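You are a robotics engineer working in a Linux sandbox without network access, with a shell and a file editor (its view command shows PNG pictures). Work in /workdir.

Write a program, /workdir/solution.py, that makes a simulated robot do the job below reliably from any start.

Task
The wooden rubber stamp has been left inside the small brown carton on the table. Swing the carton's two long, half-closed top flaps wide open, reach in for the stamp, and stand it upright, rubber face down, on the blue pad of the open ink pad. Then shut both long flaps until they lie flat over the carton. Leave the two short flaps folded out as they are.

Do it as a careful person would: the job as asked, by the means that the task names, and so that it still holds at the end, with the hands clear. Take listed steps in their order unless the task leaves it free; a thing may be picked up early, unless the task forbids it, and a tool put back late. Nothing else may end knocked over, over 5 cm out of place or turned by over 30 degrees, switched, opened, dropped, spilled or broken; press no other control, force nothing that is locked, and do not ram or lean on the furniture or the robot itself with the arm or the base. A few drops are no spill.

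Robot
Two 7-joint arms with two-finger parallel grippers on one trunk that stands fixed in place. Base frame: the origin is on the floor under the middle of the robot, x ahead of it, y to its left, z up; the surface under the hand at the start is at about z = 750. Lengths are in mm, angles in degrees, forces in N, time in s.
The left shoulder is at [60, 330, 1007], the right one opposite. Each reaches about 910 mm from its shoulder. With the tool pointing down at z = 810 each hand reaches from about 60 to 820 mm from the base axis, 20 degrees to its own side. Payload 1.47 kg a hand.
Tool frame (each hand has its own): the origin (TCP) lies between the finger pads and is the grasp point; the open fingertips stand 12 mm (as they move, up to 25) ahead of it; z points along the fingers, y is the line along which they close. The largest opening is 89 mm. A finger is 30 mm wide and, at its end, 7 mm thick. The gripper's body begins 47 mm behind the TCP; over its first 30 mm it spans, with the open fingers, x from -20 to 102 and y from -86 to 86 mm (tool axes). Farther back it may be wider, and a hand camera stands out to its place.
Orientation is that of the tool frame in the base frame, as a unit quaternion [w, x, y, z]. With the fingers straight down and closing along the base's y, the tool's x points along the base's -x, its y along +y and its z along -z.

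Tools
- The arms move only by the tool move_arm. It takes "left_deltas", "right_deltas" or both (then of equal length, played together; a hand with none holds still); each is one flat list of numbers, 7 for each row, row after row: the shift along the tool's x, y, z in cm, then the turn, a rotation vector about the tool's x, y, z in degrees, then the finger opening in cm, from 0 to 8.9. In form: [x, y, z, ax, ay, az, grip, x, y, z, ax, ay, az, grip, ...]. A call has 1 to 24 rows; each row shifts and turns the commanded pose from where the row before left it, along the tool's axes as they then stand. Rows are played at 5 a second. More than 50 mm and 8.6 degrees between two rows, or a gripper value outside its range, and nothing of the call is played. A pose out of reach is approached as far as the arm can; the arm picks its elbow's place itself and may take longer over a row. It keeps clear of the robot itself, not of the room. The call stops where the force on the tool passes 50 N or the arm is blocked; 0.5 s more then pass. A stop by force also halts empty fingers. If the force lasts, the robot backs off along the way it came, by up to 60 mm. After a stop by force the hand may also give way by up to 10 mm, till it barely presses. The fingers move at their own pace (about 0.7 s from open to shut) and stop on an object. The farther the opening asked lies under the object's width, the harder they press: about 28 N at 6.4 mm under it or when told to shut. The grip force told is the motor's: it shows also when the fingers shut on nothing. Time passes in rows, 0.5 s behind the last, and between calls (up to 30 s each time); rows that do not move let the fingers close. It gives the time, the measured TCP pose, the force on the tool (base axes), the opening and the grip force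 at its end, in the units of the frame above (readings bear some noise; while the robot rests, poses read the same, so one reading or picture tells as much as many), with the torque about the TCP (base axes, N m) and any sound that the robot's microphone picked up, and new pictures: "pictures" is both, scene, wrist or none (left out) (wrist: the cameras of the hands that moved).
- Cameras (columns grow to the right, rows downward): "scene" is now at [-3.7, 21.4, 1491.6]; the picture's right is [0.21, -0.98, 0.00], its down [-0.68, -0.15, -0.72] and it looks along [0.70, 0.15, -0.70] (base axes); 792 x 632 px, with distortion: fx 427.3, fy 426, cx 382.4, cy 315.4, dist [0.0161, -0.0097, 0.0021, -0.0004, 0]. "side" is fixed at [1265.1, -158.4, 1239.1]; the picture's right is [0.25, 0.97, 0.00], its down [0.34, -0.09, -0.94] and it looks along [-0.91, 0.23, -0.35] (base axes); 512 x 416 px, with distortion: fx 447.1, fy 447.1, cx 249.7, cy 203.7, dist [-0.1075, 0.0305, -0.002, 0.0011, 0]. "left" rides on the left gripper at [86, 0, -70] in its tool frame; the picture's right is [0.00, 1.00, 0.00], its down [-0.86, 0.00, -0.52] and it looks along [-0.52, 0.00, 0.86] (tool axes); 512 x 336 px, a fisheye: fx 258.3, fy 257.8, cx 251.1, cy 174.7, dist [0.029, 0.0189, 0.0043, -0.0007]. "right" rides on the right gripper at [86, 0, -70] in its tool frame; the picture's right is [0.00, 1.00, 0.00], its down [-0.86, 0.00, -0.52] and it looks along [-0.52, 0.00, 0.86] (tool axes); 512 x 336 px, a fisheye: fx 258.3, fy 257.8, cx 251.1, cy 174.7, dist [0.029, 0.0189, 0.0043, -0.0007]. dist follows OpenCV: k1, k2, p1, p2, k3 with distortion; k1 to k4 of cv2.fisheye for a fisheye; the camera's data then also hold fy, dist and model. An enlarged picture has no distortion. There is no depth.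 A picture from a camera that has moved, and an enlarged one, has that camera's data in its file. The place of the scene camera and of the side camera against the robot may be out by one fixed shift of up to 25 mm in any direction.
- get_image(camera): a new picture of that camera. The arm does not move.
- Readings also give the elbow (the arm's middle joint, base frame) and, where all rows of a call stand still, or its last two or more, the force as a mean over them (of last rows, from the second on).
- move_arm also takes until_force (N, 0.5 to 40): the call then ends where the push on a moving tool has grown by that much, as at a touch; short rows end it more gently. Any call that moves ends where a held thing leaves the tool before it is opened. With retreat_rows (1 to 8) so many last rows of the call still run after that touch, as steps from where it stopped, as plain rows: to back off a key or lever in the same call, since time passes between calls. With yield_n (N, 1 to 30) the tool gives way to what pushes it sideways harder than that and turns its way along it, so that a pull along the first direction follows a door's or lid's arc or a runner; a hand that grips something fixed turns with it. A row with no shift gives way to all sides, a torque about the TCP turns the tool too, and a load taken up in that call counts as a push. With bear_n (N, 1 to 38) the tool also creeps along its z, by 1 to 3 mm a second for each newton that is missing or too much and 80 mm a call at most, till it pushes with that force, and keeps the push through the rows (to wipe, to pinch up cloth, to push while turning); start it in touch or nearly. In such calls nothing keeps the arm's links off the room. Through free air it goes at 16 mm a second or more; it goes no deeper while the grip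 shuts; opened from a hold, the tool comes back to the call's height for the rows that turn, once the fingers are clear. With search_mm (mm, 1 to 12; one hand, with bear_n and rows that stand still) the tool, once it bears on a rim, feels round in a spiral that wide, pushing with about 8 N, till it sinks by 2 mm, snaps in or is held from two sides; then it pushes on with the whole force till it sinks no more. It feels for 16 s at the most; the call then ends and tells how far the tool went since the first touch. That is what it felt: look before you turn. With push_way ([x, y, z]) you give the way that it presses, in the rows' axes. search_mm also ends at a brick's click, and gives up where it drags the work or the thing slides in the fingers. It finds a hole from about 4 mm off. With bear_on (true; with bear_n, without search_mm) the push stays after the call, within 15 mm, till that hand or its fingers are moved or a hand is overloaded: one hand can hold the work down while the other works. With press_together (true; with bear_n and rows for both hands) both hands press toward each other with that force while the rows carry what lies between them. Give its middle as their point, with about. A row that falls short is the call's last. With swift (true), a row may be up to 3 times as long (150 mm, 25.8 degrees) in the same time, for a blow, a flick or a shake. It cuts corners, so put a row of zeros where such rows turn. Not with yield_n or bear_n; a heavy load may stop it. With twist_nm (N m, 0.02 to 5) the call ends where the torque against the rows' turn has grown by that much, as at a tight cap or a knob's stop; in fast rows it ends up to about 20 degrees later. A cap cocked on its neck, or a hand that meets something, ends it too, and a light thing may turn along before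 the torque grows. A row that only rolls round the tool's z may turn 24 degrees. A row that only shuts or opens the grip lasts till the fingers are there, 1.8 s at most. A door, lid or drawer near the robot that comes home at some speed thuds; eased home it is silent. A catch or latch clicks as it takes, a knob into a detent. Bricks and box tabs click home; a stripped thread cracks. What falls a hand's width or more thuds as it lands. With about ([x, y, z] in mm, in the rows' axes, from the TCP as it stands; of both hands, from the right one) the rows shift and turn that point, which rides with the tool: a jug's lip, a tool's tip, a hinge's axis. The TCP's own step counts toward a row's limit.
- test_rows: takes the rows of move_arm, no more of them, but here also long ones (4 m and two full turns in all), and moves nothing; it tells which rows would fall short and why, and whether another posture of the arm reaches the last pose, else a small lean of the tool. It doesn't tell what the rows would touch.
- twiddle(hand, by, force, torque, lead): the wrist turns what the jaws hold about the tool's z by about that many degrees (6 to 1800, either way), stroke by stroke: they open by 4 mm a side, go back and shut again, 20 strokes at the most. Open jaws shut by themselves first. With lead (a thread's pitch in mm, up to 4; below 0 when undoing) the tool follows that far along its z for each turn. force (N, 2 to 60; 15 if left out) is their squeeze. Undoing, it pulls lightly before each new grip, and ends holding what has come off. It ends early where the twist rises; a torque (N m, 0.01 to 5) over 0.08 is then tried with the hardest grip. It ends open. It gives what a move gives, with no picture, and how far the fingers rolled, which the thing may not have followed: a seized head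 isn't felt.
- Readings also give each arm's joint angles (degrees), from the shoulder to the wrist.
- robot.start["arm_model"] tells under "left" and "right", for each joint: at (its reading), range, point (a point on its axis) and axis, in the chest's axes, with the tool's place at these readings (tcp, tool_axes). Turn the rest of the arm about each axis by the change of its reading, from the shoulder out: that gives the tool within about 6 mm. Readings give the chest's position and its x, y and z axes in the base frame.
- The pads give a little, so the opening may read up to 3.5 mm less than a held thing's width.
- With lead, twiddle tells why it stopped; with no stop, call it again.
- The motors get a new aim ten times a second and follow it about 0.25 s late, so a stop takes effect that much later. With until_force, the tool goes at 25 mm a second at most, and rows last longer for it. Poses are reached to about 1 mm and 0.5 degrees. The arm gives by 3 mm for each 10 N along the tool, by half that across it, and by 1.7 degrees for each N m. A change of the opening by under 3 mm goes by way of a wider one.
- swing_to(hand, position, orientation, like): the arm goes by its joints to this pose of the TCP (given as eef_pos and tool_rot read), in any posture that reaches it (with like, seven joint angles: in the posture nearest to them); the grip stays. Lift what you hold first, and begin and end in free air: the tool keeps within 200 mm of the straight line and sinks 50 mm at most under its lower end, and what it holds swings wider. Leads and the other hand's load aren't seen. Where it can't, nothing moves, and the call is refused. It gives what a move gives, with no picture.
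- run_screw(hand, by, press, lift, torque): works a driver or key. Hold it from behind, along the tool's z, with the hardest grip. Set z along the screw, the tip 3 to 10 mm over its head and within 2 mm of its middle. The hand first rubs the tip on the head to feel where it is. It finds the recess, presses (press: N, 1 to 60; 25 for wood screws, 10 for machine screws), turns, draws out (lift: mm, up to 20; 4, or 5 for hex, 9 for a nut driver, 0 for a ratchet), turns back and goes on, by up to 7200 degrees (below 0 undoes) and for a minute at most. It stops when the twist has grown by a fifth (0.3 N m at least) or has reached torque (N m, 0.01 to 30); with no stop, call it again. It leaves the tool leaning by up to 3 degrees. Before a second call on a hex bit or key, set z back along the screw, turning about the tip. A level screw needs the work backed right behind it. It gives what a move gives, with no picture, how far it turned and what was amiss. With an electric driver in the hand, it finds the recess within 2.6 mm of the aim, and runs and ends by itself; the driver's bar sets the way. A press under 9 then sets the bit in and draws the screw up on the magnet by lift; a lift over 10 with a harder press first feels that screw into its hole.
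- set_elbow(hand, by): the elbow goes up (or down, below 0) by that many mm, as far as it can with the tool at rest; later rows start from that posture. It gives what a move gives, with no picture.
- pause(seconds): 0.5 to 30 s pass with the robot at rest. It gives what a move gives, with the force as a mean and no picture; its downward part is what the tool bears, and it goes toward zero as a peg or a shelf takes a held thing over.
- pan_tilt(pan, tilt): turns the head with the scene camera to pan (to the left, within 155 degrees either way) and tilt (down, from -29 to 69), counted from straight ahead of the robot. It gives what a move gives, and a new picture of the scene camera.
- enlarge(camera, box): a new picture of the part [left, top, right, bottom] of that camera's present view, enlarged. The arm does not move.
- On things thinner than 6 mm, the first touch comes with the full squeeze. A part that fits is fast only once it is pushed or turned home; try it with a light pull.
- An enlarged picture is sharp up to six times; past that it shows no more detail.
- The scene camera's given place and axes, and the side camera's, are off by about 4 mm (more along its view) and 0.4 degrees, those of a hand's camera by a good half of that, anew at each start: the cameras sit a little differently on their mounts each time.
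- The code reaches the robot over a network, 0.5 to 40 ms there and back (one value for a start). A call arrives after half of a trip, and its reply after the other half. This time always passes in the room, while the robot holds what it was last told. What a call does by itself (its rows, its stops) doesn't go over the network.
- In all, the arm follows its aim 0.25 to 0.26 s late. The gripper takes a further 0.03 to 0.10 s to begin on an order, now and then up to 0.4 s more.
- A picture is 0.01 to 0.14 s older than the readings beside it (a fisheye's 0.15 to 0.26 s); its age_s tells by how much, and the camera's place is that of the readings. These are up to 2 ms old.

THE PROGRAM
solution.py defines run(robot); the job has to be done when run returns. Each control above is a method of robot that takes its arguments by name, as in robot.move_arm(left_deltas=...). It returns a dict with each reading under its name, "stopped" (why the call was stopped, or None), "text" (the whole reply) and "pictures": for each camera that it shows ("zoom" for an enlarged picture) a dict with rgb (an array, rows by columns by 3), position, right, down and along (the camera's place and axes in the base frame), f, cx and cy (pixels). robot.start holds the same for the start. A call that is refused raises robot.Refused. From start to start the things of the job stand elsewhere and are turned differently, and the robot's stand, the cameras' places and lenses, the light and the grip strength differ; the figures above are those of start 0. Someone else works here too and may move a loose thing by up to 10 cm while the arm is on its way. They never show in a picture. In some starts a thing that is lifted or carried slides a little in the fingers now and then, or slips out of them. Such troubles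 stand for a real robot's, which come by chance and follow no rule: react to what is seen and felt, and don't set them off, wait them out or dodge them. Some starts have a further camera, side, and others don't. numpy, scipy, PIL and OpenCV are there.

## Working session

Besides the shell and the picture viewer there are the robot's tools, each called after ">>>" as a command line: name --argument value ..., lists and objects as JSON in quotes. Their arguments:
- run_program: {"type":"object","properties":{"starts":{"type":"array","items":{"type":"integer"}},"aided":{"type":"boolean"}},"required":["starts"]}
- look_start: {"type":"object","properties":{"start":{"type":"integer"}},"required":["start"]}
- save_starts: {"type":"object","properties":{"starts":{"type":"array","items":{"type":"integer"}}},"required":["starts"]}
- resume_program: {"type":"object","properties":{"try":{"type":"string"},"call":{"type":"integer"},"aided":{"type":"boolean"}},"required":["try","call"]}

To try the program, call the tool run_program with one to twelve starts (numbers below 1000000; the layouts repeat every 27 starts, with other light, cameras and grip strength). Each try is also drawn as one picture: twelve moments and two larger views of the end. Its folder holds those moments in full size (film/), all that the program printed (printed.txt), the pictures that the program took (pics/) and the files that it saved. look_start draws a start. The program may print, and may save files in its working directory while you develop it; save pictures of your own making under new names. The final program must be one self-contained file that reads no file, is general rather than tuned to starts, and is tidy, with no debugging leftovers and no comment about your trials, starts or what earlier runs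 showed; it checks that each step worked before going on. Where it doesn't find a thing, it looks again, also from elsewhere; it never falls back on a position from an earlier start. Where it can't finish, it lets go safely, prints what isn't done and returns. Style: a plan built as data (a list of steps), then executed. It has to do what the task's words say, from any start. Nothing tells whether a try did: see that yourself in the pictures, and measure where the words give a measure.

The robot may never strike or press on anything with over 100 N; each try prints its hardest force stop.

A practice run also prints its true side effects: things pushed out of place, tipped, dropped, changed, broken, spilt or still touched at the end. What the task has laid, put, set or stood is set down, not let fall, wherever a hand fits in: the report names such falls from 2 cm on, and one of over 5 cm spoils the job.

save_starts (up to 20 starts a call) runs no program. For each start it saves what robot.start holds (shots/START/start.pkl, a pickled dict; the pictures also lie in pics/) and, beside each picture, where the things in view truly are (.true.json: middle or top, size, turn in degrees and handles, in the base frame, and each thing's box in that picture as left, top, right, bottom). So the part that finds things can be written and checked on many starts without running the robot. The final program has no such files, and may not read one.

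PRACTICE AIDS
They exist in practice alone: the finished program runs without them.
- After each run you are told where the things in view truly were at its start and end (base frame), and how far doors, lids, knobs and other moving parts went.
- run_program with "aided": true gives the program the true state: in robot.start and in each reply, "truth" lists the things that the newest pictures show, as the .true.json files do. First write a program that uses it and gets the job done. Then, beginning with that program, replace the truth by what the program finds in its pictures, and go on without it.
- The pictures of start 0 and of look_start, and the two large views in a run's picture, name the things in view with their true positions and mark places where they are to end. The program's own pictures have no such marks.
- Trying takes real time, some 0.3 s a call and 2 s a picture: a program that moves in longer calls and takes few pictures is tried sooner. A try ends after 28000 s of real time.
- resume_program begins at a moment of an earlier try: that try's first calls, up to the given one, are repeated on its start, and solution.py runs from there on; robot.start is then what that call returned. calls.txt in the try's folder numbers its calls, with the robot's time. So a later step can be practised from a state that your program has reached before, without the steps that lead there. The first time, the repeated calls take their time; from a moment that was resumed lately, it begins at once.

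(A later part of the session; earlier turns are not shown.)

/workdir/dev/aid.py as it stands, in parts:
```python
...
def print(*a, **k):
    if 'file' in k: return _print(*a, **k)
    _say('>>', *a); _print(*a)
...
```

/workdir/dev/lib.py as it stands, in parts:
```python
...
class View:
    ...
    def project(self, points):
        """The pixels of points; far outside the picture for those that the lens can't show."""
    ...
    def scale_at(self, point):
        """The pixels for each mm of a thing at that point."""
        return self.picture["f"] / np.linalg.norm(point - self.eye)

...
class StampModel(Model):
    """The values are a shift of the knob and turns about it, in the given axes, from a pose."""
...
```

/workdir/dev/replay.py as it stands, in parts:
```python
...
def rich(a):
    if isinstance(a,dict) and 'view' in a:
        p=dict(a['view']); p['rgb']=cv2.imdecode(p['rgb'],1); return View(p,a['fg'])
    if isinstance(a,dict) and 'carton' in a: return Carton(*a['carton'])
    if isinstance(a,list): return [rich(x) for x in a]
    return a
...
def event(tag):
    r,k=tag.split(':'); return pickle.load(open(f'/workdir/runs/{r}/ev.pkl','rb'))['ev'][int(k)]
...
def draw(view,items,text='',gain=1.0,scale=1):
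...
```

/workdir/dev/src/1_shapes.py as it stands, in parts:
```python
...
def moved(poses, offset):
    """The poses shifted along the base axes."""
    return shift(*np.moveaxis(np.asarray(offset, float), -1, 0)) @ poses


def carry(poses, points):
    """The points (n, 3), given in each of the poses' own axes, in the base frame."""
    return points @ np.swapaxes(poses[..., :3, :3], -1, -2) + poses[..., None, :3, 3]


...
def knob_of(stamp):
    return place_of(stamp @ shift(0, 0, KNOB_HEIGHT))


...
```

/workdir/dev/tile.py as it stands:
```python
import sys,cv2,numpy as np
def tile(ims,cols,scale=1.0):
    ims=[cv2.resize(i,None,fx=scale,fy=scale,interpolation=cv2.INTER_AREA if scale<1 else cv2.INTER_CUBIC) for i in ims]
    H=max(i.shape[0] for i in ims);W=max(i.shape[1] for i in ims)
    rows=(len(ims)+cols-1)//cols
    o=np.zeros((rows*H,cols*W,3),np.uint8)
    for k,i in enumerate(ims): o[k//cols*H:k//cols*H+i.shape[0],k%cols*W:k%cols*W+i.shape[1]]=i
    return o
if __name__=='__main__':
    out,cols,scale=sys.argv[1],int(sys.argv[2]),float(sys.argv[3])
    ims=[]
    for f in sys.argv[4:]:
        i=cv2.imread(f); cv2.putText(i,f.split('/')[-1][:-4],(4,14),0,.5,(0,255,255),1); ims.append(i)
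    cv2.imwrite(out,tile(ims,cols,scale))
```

```bash
cd /workdir/runs; for s in 1 9; do echo "### $s"; awk '/== stand/{f=1} f' 017_start$s/log.txt | head -24 | cut -c1-250; done; echo; echo "### 016_1";  awk '/== stand/{f=1} f' 016_start1/log.txt | head -16 | cut -c1-220; echo "### 15555"; grep -B8 -A3 "slipped" 014_start15555/log.txt | cut -c1-220
```

```text
### 1
== stand the stamp on the ink pad
  56 82s move_ r [ 522 -291 1097] h2 t32 w88.8 F0.5 J [  8 -26  -5 133   8  41   1] e1290 
  58 84s move_ l [568 -19 963] h-29 t31 w88.8 F0.9 J [ 16  12  20 117 -16  22  17] e1279 
  find_stamp 7 err [0.1 0.6 0. ] [ 0.  0. -1.] q0.47 r125 3.6s
  61 93s move_ l [597 -38 967] h-1 t30 w88.8 F1.3 J [ 31  20   9 100 -33  40  59] e1261 
  62 95s move_ l [597 -38 967] h-1 t30 w47.2 F0.9 J [ 31  20   9 100 -33  40  59] e1261 
  find_stamp 8 err [ 0.1 -0.1  0. ] [0.  0.  1.1] q0.46 r20 1.1s
  64 101s move_ l [598 -40 860] h0 t30 w47.2 F0.9 J [ 34  29   4 104 -43  29  70] e1235 
  find_stamp 9 err [ 0.5 -0.4  0. ] [ 0.   0.  -0.4] q0.44 r20 0.9s
  66 105s move_ l [597 -40 816] h0 t30 w47.2 F1.4 J [ 36  34   1 104 -47  24  76] e1221  knob[-0.1  0.3  6.9] ax[ 50.  -0. -87.] tilt 0
  67 106s move_ l [597 -40 817] h0 t30 w30.0 F0.8 J [ 36  34   1 104 -46  24  76] e1222  knob[0.1 0.3 6.6] ax[ 50.   1. -87.] tilt 0
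  68 108s move_ l [597 -42 964] h-1 t30 w0.1 F0.9 J [ 32  21   8 100 -33  40  59] e1263 stopped in row 8 (left hand): the held thing left the tool; the commanded pose is now the 
  69 110s move_ l [597 -42 964] h-1 t30 w48.2 F0.8 J [ 32  21   8 100 -33  40  59] e1263 
>> stand the stamp on the ink pad: the stamp has slipped out
  71 112s move_ l [560 -22 956] h-30 t30 w48.2 F0.6 J [ 17  11  19 118 -17  21  18] e1283 
  72 114s move_ l [560 -22 956] h-30 t30 w88.4 F1.4 J [ 17  11  19 118 -17  21  18] e1283 
  find_stamp 10 err [ 1.9 -0.5 -1. ] [-1.   0.9  0. ] q0.24 r100 2.2s
  75 119s move_ l [496  15 921] h-29 t56 w88.4 F0.7 J [ 84  13 -46 150   3 -34  10] e1285 
  find_stamp 11 err [ 2.2  0.6 -1. ] [-1.   1.2  0. ] q0.32 r100 2.2s
  78 147s move_ l [ 523  241 1100] h-2 t32 w88.4 F0.6 J [ 113  -27  -75   97  140  -60 -134] e1273 
  79 151s swing l [ 523  241 1098] h-2 t32 w88.4 F0.8 J [ 20 -25 -10 132   0  40  14] e1291 
  81 154s move_ r [547 -29 936] h-10 t10 w88.8 F1.1 J [19 29 14 83  1 77 42] e1239 
  82 155s move_ r [547 -29 936] h-10 t10 w48.1 F0.4 J [19 29 14 83  1 77 42] e1239 
  find_stamp 12 err [17.7 -1.2 -1. ] [-1.  -1.5 -0. ] q0.24 r20 1.0s
### 9
== stand the stamp on the ink pad
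  56 81s move_ r [ 522 -295 1097] h2 t33 w88.8 F1.2 J [  7 -26  -5 134   9  41   0] e1294 
  58 83s move_ l [567 -19 967] h-29 t30 w88.9 F0.6 J [ 15  11  20 116 -16  23  17] e1284 
  find_stamp 7 err [-0.6  1.7  0. ] [ 0.   0.  -1.3] q0.45 r125 4.0s
  61 109s move_ l [595 -41 965] h-1 t30 w88.9 F1.0 J [ 30  20  10 100 -34  40  60] e1263 
  62 111s move_ l [595 -40 965] h-1 t30 w48.0 F0.9 J [ 30  20  10 100 -34  40  60] e1263 
  find_stamp 8 err [1.9 1.9 0. ] [0.  0.  6.4] q0.29 r20 1.1s
  64 117s move_ l [596 -39 859] h-1 t30 w48.0 F0.5 J [ 33  29   4 104 -43  28  71] e1237 
  find_stamp 9 err [ 0.1 -0.4  0. ] [0.  0.  1.2] q0.37 r20 1.0s
  66 121s move_ l [598 -40 815] h-1 t30 w48.0 F0.7 J [ 35  34   1 104 -47  24  75] e1221  knob[-1.4  0.3  5.4] ax[ 50.  -0. -86.] tilt 0
  67 122s move_ l [598 -40 815] h-1 t30 w30.4 F1.3 J [ 35  34   1 104 -47  24  75] e1221  knob[-1.4  0.5  5.3] ax[ 50.  -0. -86.] tilt 0
  68 124s move_ l [598 -39 957] h-1 t30 w0.1 F1.3 J [ 31  21   8 100 -34  39  60] e1260 stopped in row 8 (left hand): the held thing left the tool; the commanded pose is now the 
  69 126s move_ l [597 -39 954] h-1 t29 w47.7 F0.3 J [ 31  21   8 101 -34  39  61] e1259 
>> stand the stamp on the ink pad: the stamp has slipped out
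  71 128s move_ l [561 -21 956] h-29 t31 w47.7 F1.3 J [ 16  11  19 118 -18  21  19] e1280 
  72 129s move_ l [561 -21 956] h-29 t31 w88.9 F0.9 J [ 16  11  19 118 -18  21  19] e1280 
  find_stamp 10 err [  1.6  56.2 138.4] [22.1 -7.5 71.7] q0.31 r100 3.0s
  75 134s move_ l [ 519    6 1004] h-30 t43 w88.9 F0.6 J [ 14  -4  20 136 -14   6  18] e1301 
  find_stamp 11 err [ 0.6  0.4 -1. ] [-1. -0. -0.] q0.42 r100 2.6s
  78 158s move_ l [534 -25 936] h-30 t10 w88.9 F0.6 J [24 37 19 71 -9 85 12] e1211 
  79 160s move_ l [534 -25 936] h-30 t10 w48.2 F0.9 J [24 37 19 71 -9 85 12] e1211 
  find_stamp 12 err [ 0.7  1.6 -1. ] [-1.  1.  0.] q0.26 r20 1.2s
  81 166s move_ l [535 -23 831] h-29 t10 w48.2 F0.7 J [ 24  42  17  80 -10  70  13] e1192 
  find_stamp 13 err [ 1.3  2.1 -1. ] [-1.   2.5  0. ] q0.21 r20 1.5s

### 016_1
== stand the stamp on the ink pad
  56 82s move_ r [ 522 -291 1096] h2 t32 w88.9 F0.3 J [  7 -26  -4 133   9  41   0] e1295 
  58 84s move_ l [568 -20 962] h-30 t31 w88.8 F0.8 J [ 14  12  21 117 -17  22  17] e1280 
  find_stamp 7 err [-0.5  0.4  0. ] [0.  0.  0.4] 2.6s
  61 91s move_ l [596 -38 967] h0 t29 w88.8 F0.9 J [ 30  21  10  99 -34  42  61] e1264 
  62 92s move_ l [596 -38 967] h0 t29 w51.7 F0.4 J [ 30  21  10  99 -34  42  61] e1264 
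  find_stamp 8 err [-0.1 -0.2  0. ] [0.  0.  0.6] 1.0s
  64 98s move_ l [597 -40 859] h0 t30 w51.7 F0.5 J [ 34  29   5 103 -44  30  73] e1237 
  find_stamp 9 err [ 0.2 -1.   0. ] [ 0.   0.  -0.5] 0.8s
  66 102s move_ l [597 -40 816] h0 t30 w51.7 F0.3 J [ 35  34   2 103 -48  26  78] e1218  knob[-0.5 -0.5  6.9] ax[ 50.   0. -86.] tilt 0
  67 103s move_ l [596 -40 817] h0 t29 w30.9 F0.9 J [ 35  34   2 103 -47  26  77] e1220  knob[-0.8 -0.1  7.5] ax[ 50.   0. -87.] tilt 0
  68 105s move_ l [597 -41 965] h0 t30 w30.9 F0.3 J [ 31  21   9  99 -34  41  62] e1258  knob[-0.9  0.1  7.2] ax[ 50.   0. -86.] tilt 0
  fit_held_stamp 10 err [0.3 0.3 0.1] [-0.3  1.1 -1.6] 1.3s
  70 108s move_ l [626  63 994] h-9 t30 w30.9 F0.7 J [ 17  11  10 110 -20  31  33] e1284  knob[-0.8 -0.1  7.4] ax[ 50.   1. -86.] tilt 1
  71 110s move_ l [626  63 994] h-9 t30 w59.8 F0.5 J [ 17  11  10 110 -20  31  33] e1284 
  72 111s move_ l [626  63 994] h-9 t30 w0.0 F0.5 J [ 17  11  10 110 -20  31  33] e1284 
### 15555
  61 91s move_ l [654 -36 967] h-88 t15 w89.0 F0.6 J [  9  47  34  58 -12  72 -54] e1176 
  62 93s move_ l [654 -36 967] h-88 t15 w52.1 F1.1 J [  9  47  34  58 -12  72 -53] e1176 
  find_stamp 8 err [653 -41 754] h-90 t180 1.4s
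  64 99s move_ l [654 -36 862] h-88 t15 w52.1 F0.8 J [  8  50  32  70 -14  57 -54] e1160 
  find_stamp 9 err [652 -40 754] h90 t180 1.6s
  66 103s move_ l [654 -39 817] h-88 t15 w52.1 F1.1 J [  8  54  31  72 -14  52 -54] e1146 
  67 105s move_ l [653 -39 818] h-88 t15 w31.1 F2.2 J [  8  54  31  72 -14  52 -54] e1146 
  68 107s move_ l [653 -36 967] h-88 t15 w0.0 F0.6 J [ 10  46  33  59 -11  71 -54] e1180  heard: thud
>> stand the stamp on the ink pad: the stamp has slipped out
  70 108s move_ l [653 -36 967] h-88 t15 w0.0 F1.6 J [ 10  46  33  59 -11  71 -54] e1180 stopped in row 1 (left hand): the held thing left the tool; the commanded pose is now the 
>> stand the stamp on the ink pad: stopped in row 1 (left hand): the held thing left the tool; the commanded pose is now the measured one
  72 110s move_ l [635  -4 956] h-60 t31 w0.0 F1.0 J [ -5  26  36 101   4  31 -38] e1251 
```

```bash
cd /workdir/runs; for s in 0 1 2 4 9; do echo "### $s"; awk '/== stand/{f=1} f' 017_start$s/log.txt | grep -E "find_stamp|fit_held|>>|MOVED|INJECT|stopped|REFUSED" | sed -E 's/stand the stamp on the ink pad: //; s/ +/ /g; s/\[ /[/g' | cut -c1-130 | head -$([ $s = 4 ] && echo 26 || ([ $s = 1 ] && echo 18 || echo 36)) | tail -n +4; done
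```

```text
### 0
 fit_held_stamp 10 err [0.8 0. -3.5] [-1. -0.2 -0.6] 1.3s
INJECT drop at [647 -79 995] h-1 t55
>> injected drop
 find_stamp 11 err [3.1 -2. -1. ] [-1. -2.2 -0. ] q0.38 r100 2.4s
 find_stamp 12 err [1.9 -6.5 -1. ] [-1. -3. -0.] q0.31 r20 1.2s
 find_stamp 13 err [-8.6 -3.4 19.8] [19.8 -14.7 88.1] q0.17 r20 1.1s
>> the stamp has moved
 find_stamp 14 err [-62.6 -68. 19.8] [93.2 -73.8 -33.8] q0.31 r100 3.4s
 find_stamp 15 err [-110.4 -17.4 -1. ] [-0.2 162.9 1.4] q0.36 r100 3.4s
>> no hand has room to take the stamp to the pad
 find_stamp 16 err [-109.5 -17.6 -1. ] [-0.2 162.8 1.4] q0.37 r100 3.3s
>> no hand has room to take the stamp to the pad
 find_stamp 17 err [-109.5 -17. -1. ] [-0.2 162.3 1.4] q0.37 r100 3.1s
>> no hand has room to take the stamp to the pad
 find_stamp 18 err [-109.5 -17.3 -1. ] [-0.2 162.7 1.4] q0.39 r100 3.3s
>> no hand has room to take the stamp to the pad
 find_stamp 19 err [-109.5 -17.8 -1. ] [-0.2 162.8 1.4] q0.37 r100 3.0s
>> no hand has room to take the stamp to the pad
 find_stamp 20 err [-109.3 -9.5 -1. ] [-0.3 154.8 1.4] q0.29 r100 2.6s
 find_stamp 21 err [1.5 -2.1 -1. ] [-1. -2.5 -0. ] q0.40 r100 2.8s
 find_stamp 22 err [1.7 -6.4 -1. ] [-1. -2.9 -0. ] q0.31 r20 0.9s
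 find_stamp 23 err [-86.1 2.8 -1. ] [-0.2 165.2 1.4] q0.16 r20 1.1s
>> the stamp has moved
 find_stamp 24 err [-62.2 -67.6 19.8] [93.2 -73.8 -33.8] q0.31 r100 2.8s
 find_stamp 25 err [2.3 -1.7 -1. ] [-1. -1.6 -0. ] q0.39 r100 2.7s
 find_stamp 26 err [2.1 -6.6 -1. ] [-1. -3. -0.] q0.31 r20 1.1s
 find_stamp 27 err [-8.7 -0. 19.8] [22.6 -11.8 87.3] q0.18 r20 1.0s
>> the stamp has moved
 find_stamp 28 err [-109.9 -16.3 -1. ] [-0.2 162.2 1.4] q0.32 r100 3.2s
 find_stamp 29 err [1.2 -1.6 -1. ] [-1. -1.6 -0. ] q0.42 r100 3.2s
 find_stamp 30 err [1.8 -6.5 -1. ] [-1. -2.9 -0. ] q0.32 r20 1.2s
 find_stamp 31 err [0.8 -4.9 -1. ] [-1. -1.4 -0. ] q0.25 r20 1.0s
 MOVED rubber stamp [591.0, -88.0, 770.0] [592.0, -92.0, 769.0] -70.0 89 since 159
### 1
 68 108s move_ l [597 -42 964] h-1 t30 w0.1 F0.9 J [32 21 8 100 -33 40 59] e1263 stopped in row 8 (left hand): the held thing left
>> the stamp has slipped out
 find_stamp 10 err [1.9 -0.5 -1. ] [-1. 0.9 0. ] q0.24 r100 2.2s
 find_stamp 11 err [2.2 0.6 -1. ] [-1. 1.2 0. ] q0.32 r100 2.2s
 find_stamp 12 err [17.7 -1.2 -1. ] [-1. -1.5 -0. ] q0.24 r20 1.0s
>> the stamp has moved
 find_stamp 13 err [2.3 0.5 -1. ] [-1. 1.2 0. ] q0.27 r100 2.6s
 find_stamp 14 err [1.8 0.6 -1. ] [-1. 0.2 0. ] q0.34 r100 2.6s
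 find_stamp 15 err [20.8 15.3 -1. ] [-1. -3.8 -0. ] q0.23 r20 0.9s
>> the stamp has moved
 find_stamp 16 err [-96.2 96.9 136.5] [76.8 67.1 38.9] q0.25 r100 2.4s
 find_stamp 17 err [2.4 0.9 -1. ] [-1. 1.2 0. ] q0.28 r100 2.4s
 find_stamp 18 err [17.5 -56.1 139.8] [128.6 -101. 17.7] q0.28 r125 3.4s
 find_stamp 19 err [1.6 1.4 -1. ] [-1. 1.6 0. ] q0.30 r125 4.6s
 find_stamp 20 err [14.7 -0.1 -1. ] [-1. 2. 0.] q0.21 r20 1.0s
### 2
 fit_held_stamp 10 err [-1.6 1.3 -2.6] [-8.2 -0.2 0.2] 1.2s
INJECT drop at [530 164 995] h-20 t4
>> injected drop
 find_stamp 11 err [10.6 -6.1 -16. ] [90. -1.6 1.6] q0.21 r100 2.4s
 find_stamp 12 err [11.3 -7.2 -16. ] [89.8 7.1 -7.1] q0.16 r100 2.1s
 find_stamp 13 err [7. -287.7 146.7] [-37.3 -9.4 65.4] q0.27 r125 3.8s
 find_stamp 14 err [-118.9 -243.8 105.9] [78.7 -21. 17.2] q0.22 r125 3.9s
 find_stamp 15 err [-107.6 -150.6 140.2] [-70.5 32.4 -73.6] q0.27 r125 4.4s
 find_stamp 16 err [-0.1 -1.8 -1. ] [1. -1.3 0. ] q0.31 r125 4.5s
 find_stamp 17 err [-131.7 -284.5 145.7] [-33.8 -6.4 67. ] q0.30 r125 4.6s
 find_stamp 18 err [-5.4 -362.9 -1. ] [0.7 97.4 -0.8] q0.22 r125 4.6s
 find_stamp 19 err [96.9 -109.8 118.1] [83.8 -4. 28. ] q0.20 r125 4.4s
 find_stamp 20 err [70.5 -144.9 137.8] [-28.4 -9.9 85.9] q0.23 r125 3.7s
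 find_stamp 21 err [-168.8 -155.4 142.4] [9.3 -46. -76. ] q0.30 r125 3.2s
 find_stamp 22 err [-66.9 -277.8 144. ] [-90.7 107.1 -6.1] q0.24 r125 3.0s
 find_stamp 23 err [-363.8 -366.6 19.8] [-56.4 25.6 -71.4] q0.21 r70 1.3s
 find_stamp 24 err [-466.6 -457.6 -1. ] [1. -26.4 0.2] q0.17 r70 1.3s
 find_stamp 25 err [1.4 -1.6 -1. ] [1. 0.4 -0. ] q0.34 r70 2.0s
>> the carton has moved
 find_stamp 29 err [-0.8 -2.3 -1. ] [1. -1.8 0. ] q0.36 r100 2.2s
>> the carton has moved
 find_stamp 32 err [-0.5 -1.9 -1. ] [1. -1.8 0. ] q0.31 r100 2.4s
 find_stamp 33 err [0.2 -0.6 -1. ] [1. -0.4 0. ] q0.36 r100 2.1s
 find_stamp 36 err [-0.3 -0.8 -1. ] [1. -0.8 0. ] q0.28 r100 1.6s
 find_stamp 37 err [0.4 -0.6 -1. ] [1. -0.3 0. ] q0.32 r100 1.7s
 find_stamp 39 err [-0.3 -0.1 -1. ] [1. -0.8 0. ] q0.28 r20 0.8s
 find_stamp 40 err [-0.4 -0.2 -1. ] [1. -1.2 0. ] q0.30 r20 0.9s
 fit_held_stamp 41 err [0.7 1.2 1.4] [-2.2 0.6 0.1] 1.2s
 fit_held_stamp 42 err [1.3 -0.8 1.2] [0.2 0.9 -0.3] 1.3s
 192 365s move_ l [319 -54 782] h-76 t21 w30.6 F1.2 J [167 -30 -123 141 -65 11 23] e1249 stopped in row 8 (left hand): the force o
 find_stamp 43 err [0.3 -0.3 1.8] [-1.9 0.5 -0. ] q0.32 r100 1.9s
 find_stamp 44 err [0.8 0. 1.8] [-1.9 -0.1 0. ] q0.36 r100 1.9s
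 find_stamp 47 err [25.4 -13.3 22.6] [-40.6 2.9 -81.8] q0.16 r20 0.8s
### 4
 fit_held_stamp 10 err [0. -0.2 -2.9] [-5.3 -0.5 -0.2] 1.1s
INJECT drop at [632 79 995] h4 t58
>> injected drop
 find_stamp 11 err [-108.3 -56.9 28.1] [-5.4 -107.9 -3.9] q0.18 r100 2.9s
 find_stamp 12 err [0.6 2.5 5.1] [0.4 4. 1.1] q0.27 r100 2.4s
 find_stamp 13 err [4.6 -230.8 16.6] [92.7 66.1 -41.2] q0.23 r125 3.5s
 find_stamp 14 err [-100.8 -179.4 14.4] [-3.5 103.4 -12.2] q0.25 r125 4.0s
 find_stamp 15 err [-91.7 -105.4 12.8] [1.2 102.8 -14.9] q0.38 r125 3.8s
 find_stamp 16 err [-105.9 -146.8 -21.1] [-10.3 -8.5 -6.2] q0.25 r20 1.5s
>> the stamp has moved
 find_stamp 17 err [-97.8 -127.6 11.7] [2.2 -108. 0.8] q0.30 r100 3.5s
 find_stamp 18 err [-70.9 -102.9 -139.7] [-7.1 -6.8 81.9] q0.26 r100 3.4s
 find_stamp 19 err [17.6 -229.7 16.3] [-80.4 75.5 32.3] q0.24 r125 3.4s
 find_stamp 20 err [-101.4 -179.1 14.5] [-4.3 103.4 -11.8] q0.25 r125 4.9s
 find_stamp 21 err [-93.9 -105.3 13.2] [-0.9 103. -13.7] q0.36 r125 4.0s
 find_stamp 22 err [-128.2 -163.4 -139.7] [-0.2 -9. -7.6] q0.24 r20 1.4s
>> the stamp has moved
 find_stamp 23 err [-100.5 -127.8 11.7] [-0.6 -108. -0.9] q0.30 r100 3.0s
 find_stamp 24 err [-109.1 -53.3 28.9] [5. 115.9 -3.1] q0.25 r100 2.8s
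 find_stamp 25 err [-80.2 -118.2 -139.7] [-0.4 -9. -5.3] q0.23 r125 3.3s
 find_stamp 26 err [-98.1 -143.5 13.9] [-1.3 103.1 -13.5] q0.26 r125 3.3s
 find_stamp 27 err [-93.2 -106.2 13.1] [-1.2 103.1 -13.6] q0.33 r125 3.6s
 find_stamp 28 err [-99.5 -106.3 -103.9] [4.7 102.9 -3.7] q0.21 r20 1.4s
### 9
 68 124s move_ l [598 -39 957] h-1 t30 w0.1 F1.3 J [31 21 8 100 -34 39 60] e1260 stopped in row 8 (left hand): the held thing left
>> the stamp has slipped out
 find_stamp 10 err [1.6 56.2 138.4] [22.1 -7.5 71.7] q0.31 r100 3.0s
 find_stamp 11 err [0.6 0.4 -1. ] [-1. -0. -0.] q0.42 r100 2.6s
 find_stamp 12 err [0.7 1.6 -1. ] [-1. 1. 0.] q0.26 r20 1.2s
 find_stamp 13 err [1.3 2.1 -1. ] [-1. 2.5 0. ] q0.21 r20 1.5s
 fit_held_stamp 14 err [0.6 2.7 -2.8] [-1.7 1.9 0.5] 1.4s
INJECT drop at [538 15 966] h-38 t19
>> injected drop
 find_stamp 15 err [0.7 -0.8 -1. ] [-1. -1.2 -0. ] q0.43 r100 2.6s
>> no hand has room to take the stamp to the pad
 find_stamp 16 err [1.4 -0.1 -1. ] [-1. -0.4 -0. ] q0.43 r100 2.7s
>> no hand has room to take the stamp to the pad
 find_stamp 17 err [1.1 -0.7 -1. ] [-1. -0.7 -0. ] q0.43 r100 2.7s
>> no hand has room to take the stamp to the pad
 find_stamp 18 err [1.6 -0.7 -1. ] [-1. -0.4 -0. ] q0.43 r100 2.4s
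>> no hand has room to take the stamp to the pad
 find_stamp 19 err [0.9 -0.7 -1. ] [-1. -0.4 -0. ] q0.42 r100 2.8s
>> no hand has room to take the stamp to the pad
 find_stamp 20 err [1.2 -0.4 -1. ] [-1. 0.1 0. ] q0.43 r100 3.0s
>> no hand has room to take the stamp to the pad
 find_stamp 21 err [1.1 -0.8 -1. ] [-1. -0.4 -0. ] q0.44 r100 2.3s
>> no hand has room to take the stamp to the pad
 find_stamp 22 err [1.1 -0.7 -1. ] [-1. -0.4 -0. ] q0.43 r100 2.6s
>> no hand has room to take the stamp to the pad
 find_stamp 23 err [1.5 -0.2 -1. ] [-1. 0.2 0. ] q0.42 r100 2.4s
>> no hand has room to take the stamp to the pad
 find_stamp 24 err [1.3 -0.8 -1. ] [-1. -0.4 -0. ] q0.43 r100 2.4s
>> no hand has room to take the stamp to the pad
 find_stamp 25 err [1.1 -0.9 -1. ] [-1. -0.4 -0. ] q0.42 r100 2.6s
>> no hand has room to take the stamp to the pad
 find_stamp 26 err [0.8 -0.8 -1. ] [-1. -0.4 -0. ] q0.43 r100 2.5s
>> no hand has room to take the stamp to the pad
```

```bash
cd /workdir/dev; cat > t_show.py <<'E'
from replay import *
ims=[]
for tag in sys.argv[1:]:
    e=event(tag); a=rich(e['args']); v=a[0]
    items=[(StampModel(e['result']),np.zeros(6),(0,0,255),a[4])] if e['result'] is not None else []
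    im=draw(v,items,tag,gain=1.3); p=v.project(knob_of(e['truth'])); cv2.drawMarker(im,tuple(int(x) for x in p),(0,255,0),0,6)
    print(tag,v.size,'%.2f px/mm'%v.scale_at(knob_of(e['truth'])),'dist %d'%np.linalg.norm(v.eye-knob_of(e['truth'])))
    ims.append(cv2.resize(im,(480,int(480*im.shape[0]/im.shape[1])),interpolation=cv2.INTER_AREA))
cv2.imwrite('/workdir/dev/t.png',tile(ims,4))
E
python3 t_show.py 017_start0:13 017_start0:16 017_start0:14 017_start1:10 017_start1:12 017_start2:11 017_start2:13 017_start2:47 017_start4:12 017_start4:15 017_start9:10 017_start9:13
```

```text
017_start0:13 [512 512] 1.97 px/mm dist 153
017_start0:16 [512 512] 1.35 px/mm dist 291
017_start0:14 [512 512] 1.37 px/mm dist 291
017_start1:10 [512 512] 1.34 px/mm dist 294
017_start1:12 [512 512] 2.80 px/mm dist 240
017_start2:11 [512 512] 1.20 px/mm dist 331
017_start2:13 [512 512] 0.90 px/mm dist 364
017_start2:47 [512 512] 2.99 px/mm dist 204
017_start4:12 [512 512] 4.03 px/mm dist 127
017_start4:15 [512 512] 1.26 px/mm dist 256
017_start9:10 [512 512] 1.33 px/mm dist 297
017_start9:13 [512 512] 1.98 px/mm dist 150
```

View /workdir/dev/t.png

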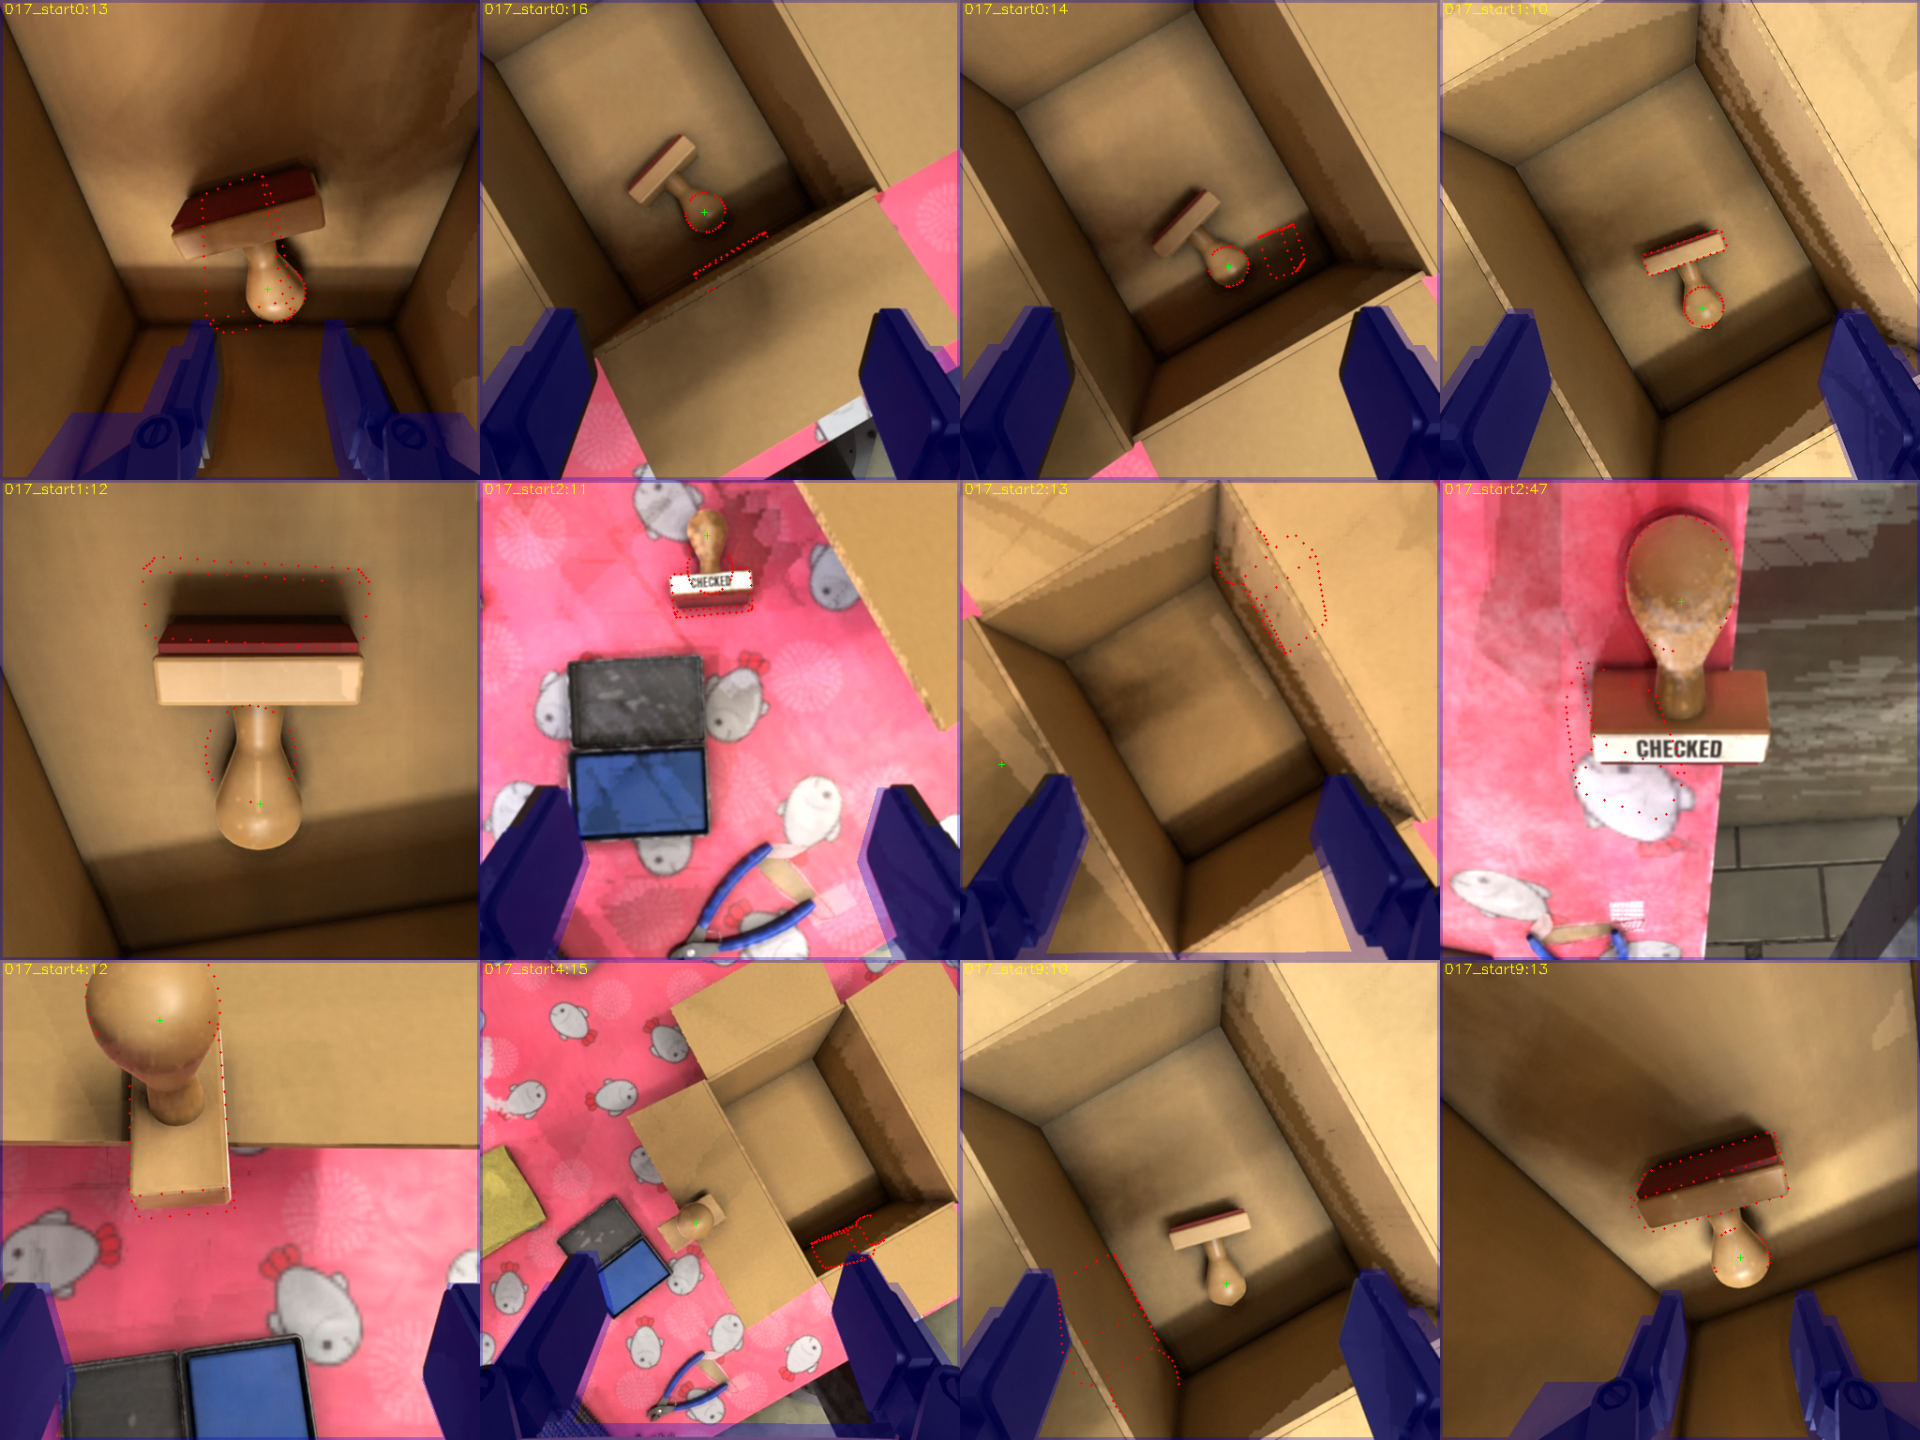

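```bash
cd /workdir/dev; cat > t_prof.py <<'E'
from replay import *
ims=[]
for tag in ['017_start1:12','017_start2:39','016_start4:14']:
    e=event(tag); a=rich(e['args']); v=a[0]; t=e['truth']
    t=moved(t,(0,0,-1))
    S=8
    x,z=np.meshgrid(np.arange(-40,40,1/S),np.arange(80,-10,-1/S))
    row=[]
    sg=np.sign(t[2,1])
    for y in (0,14.5*sg):
        p=v.project(carry(t,np.stack([x,0*x+y,z],-1).reshape(-1,3))).reshape(*x.shape,2).astype(np.float32)
        im=cv2.remap(v.picture['rgb'][...,::-1].copy(),p,None,cv2.INTER_CUBIC)
        for k in range(0,80,10): cv2.line(im,(0,(80-k)*S),(640,(80-k)*S),(0,255,0),1); cv2.putText(im,str(k),(2,(80-k)*S-2),0,.5,(255,255,255))
        for k in range(-30,31,10): cv2.line(im,((k+40)*S,0),((k+40)*S,720),(0,255,0),1)
        row.append(im)
    print(tag,carry(np.linalg.inv(t),v.eye[None]))
    ims.append(np.vstack(row))
cv2.imwrite('t.png',cv2.resize(np.hstack(ims),None,fx=.8,fy=.8,interpolation=cv2.INTER_AREA))
E
python3 t_prof.py
```

```text
017_start1:12 [[ -2.4 220.1 -43.7]]
017_start2:39 [[  -9.4 -264.1  108.4]]
016_start4:14 [[ -3.  164.7  14.1]]
```

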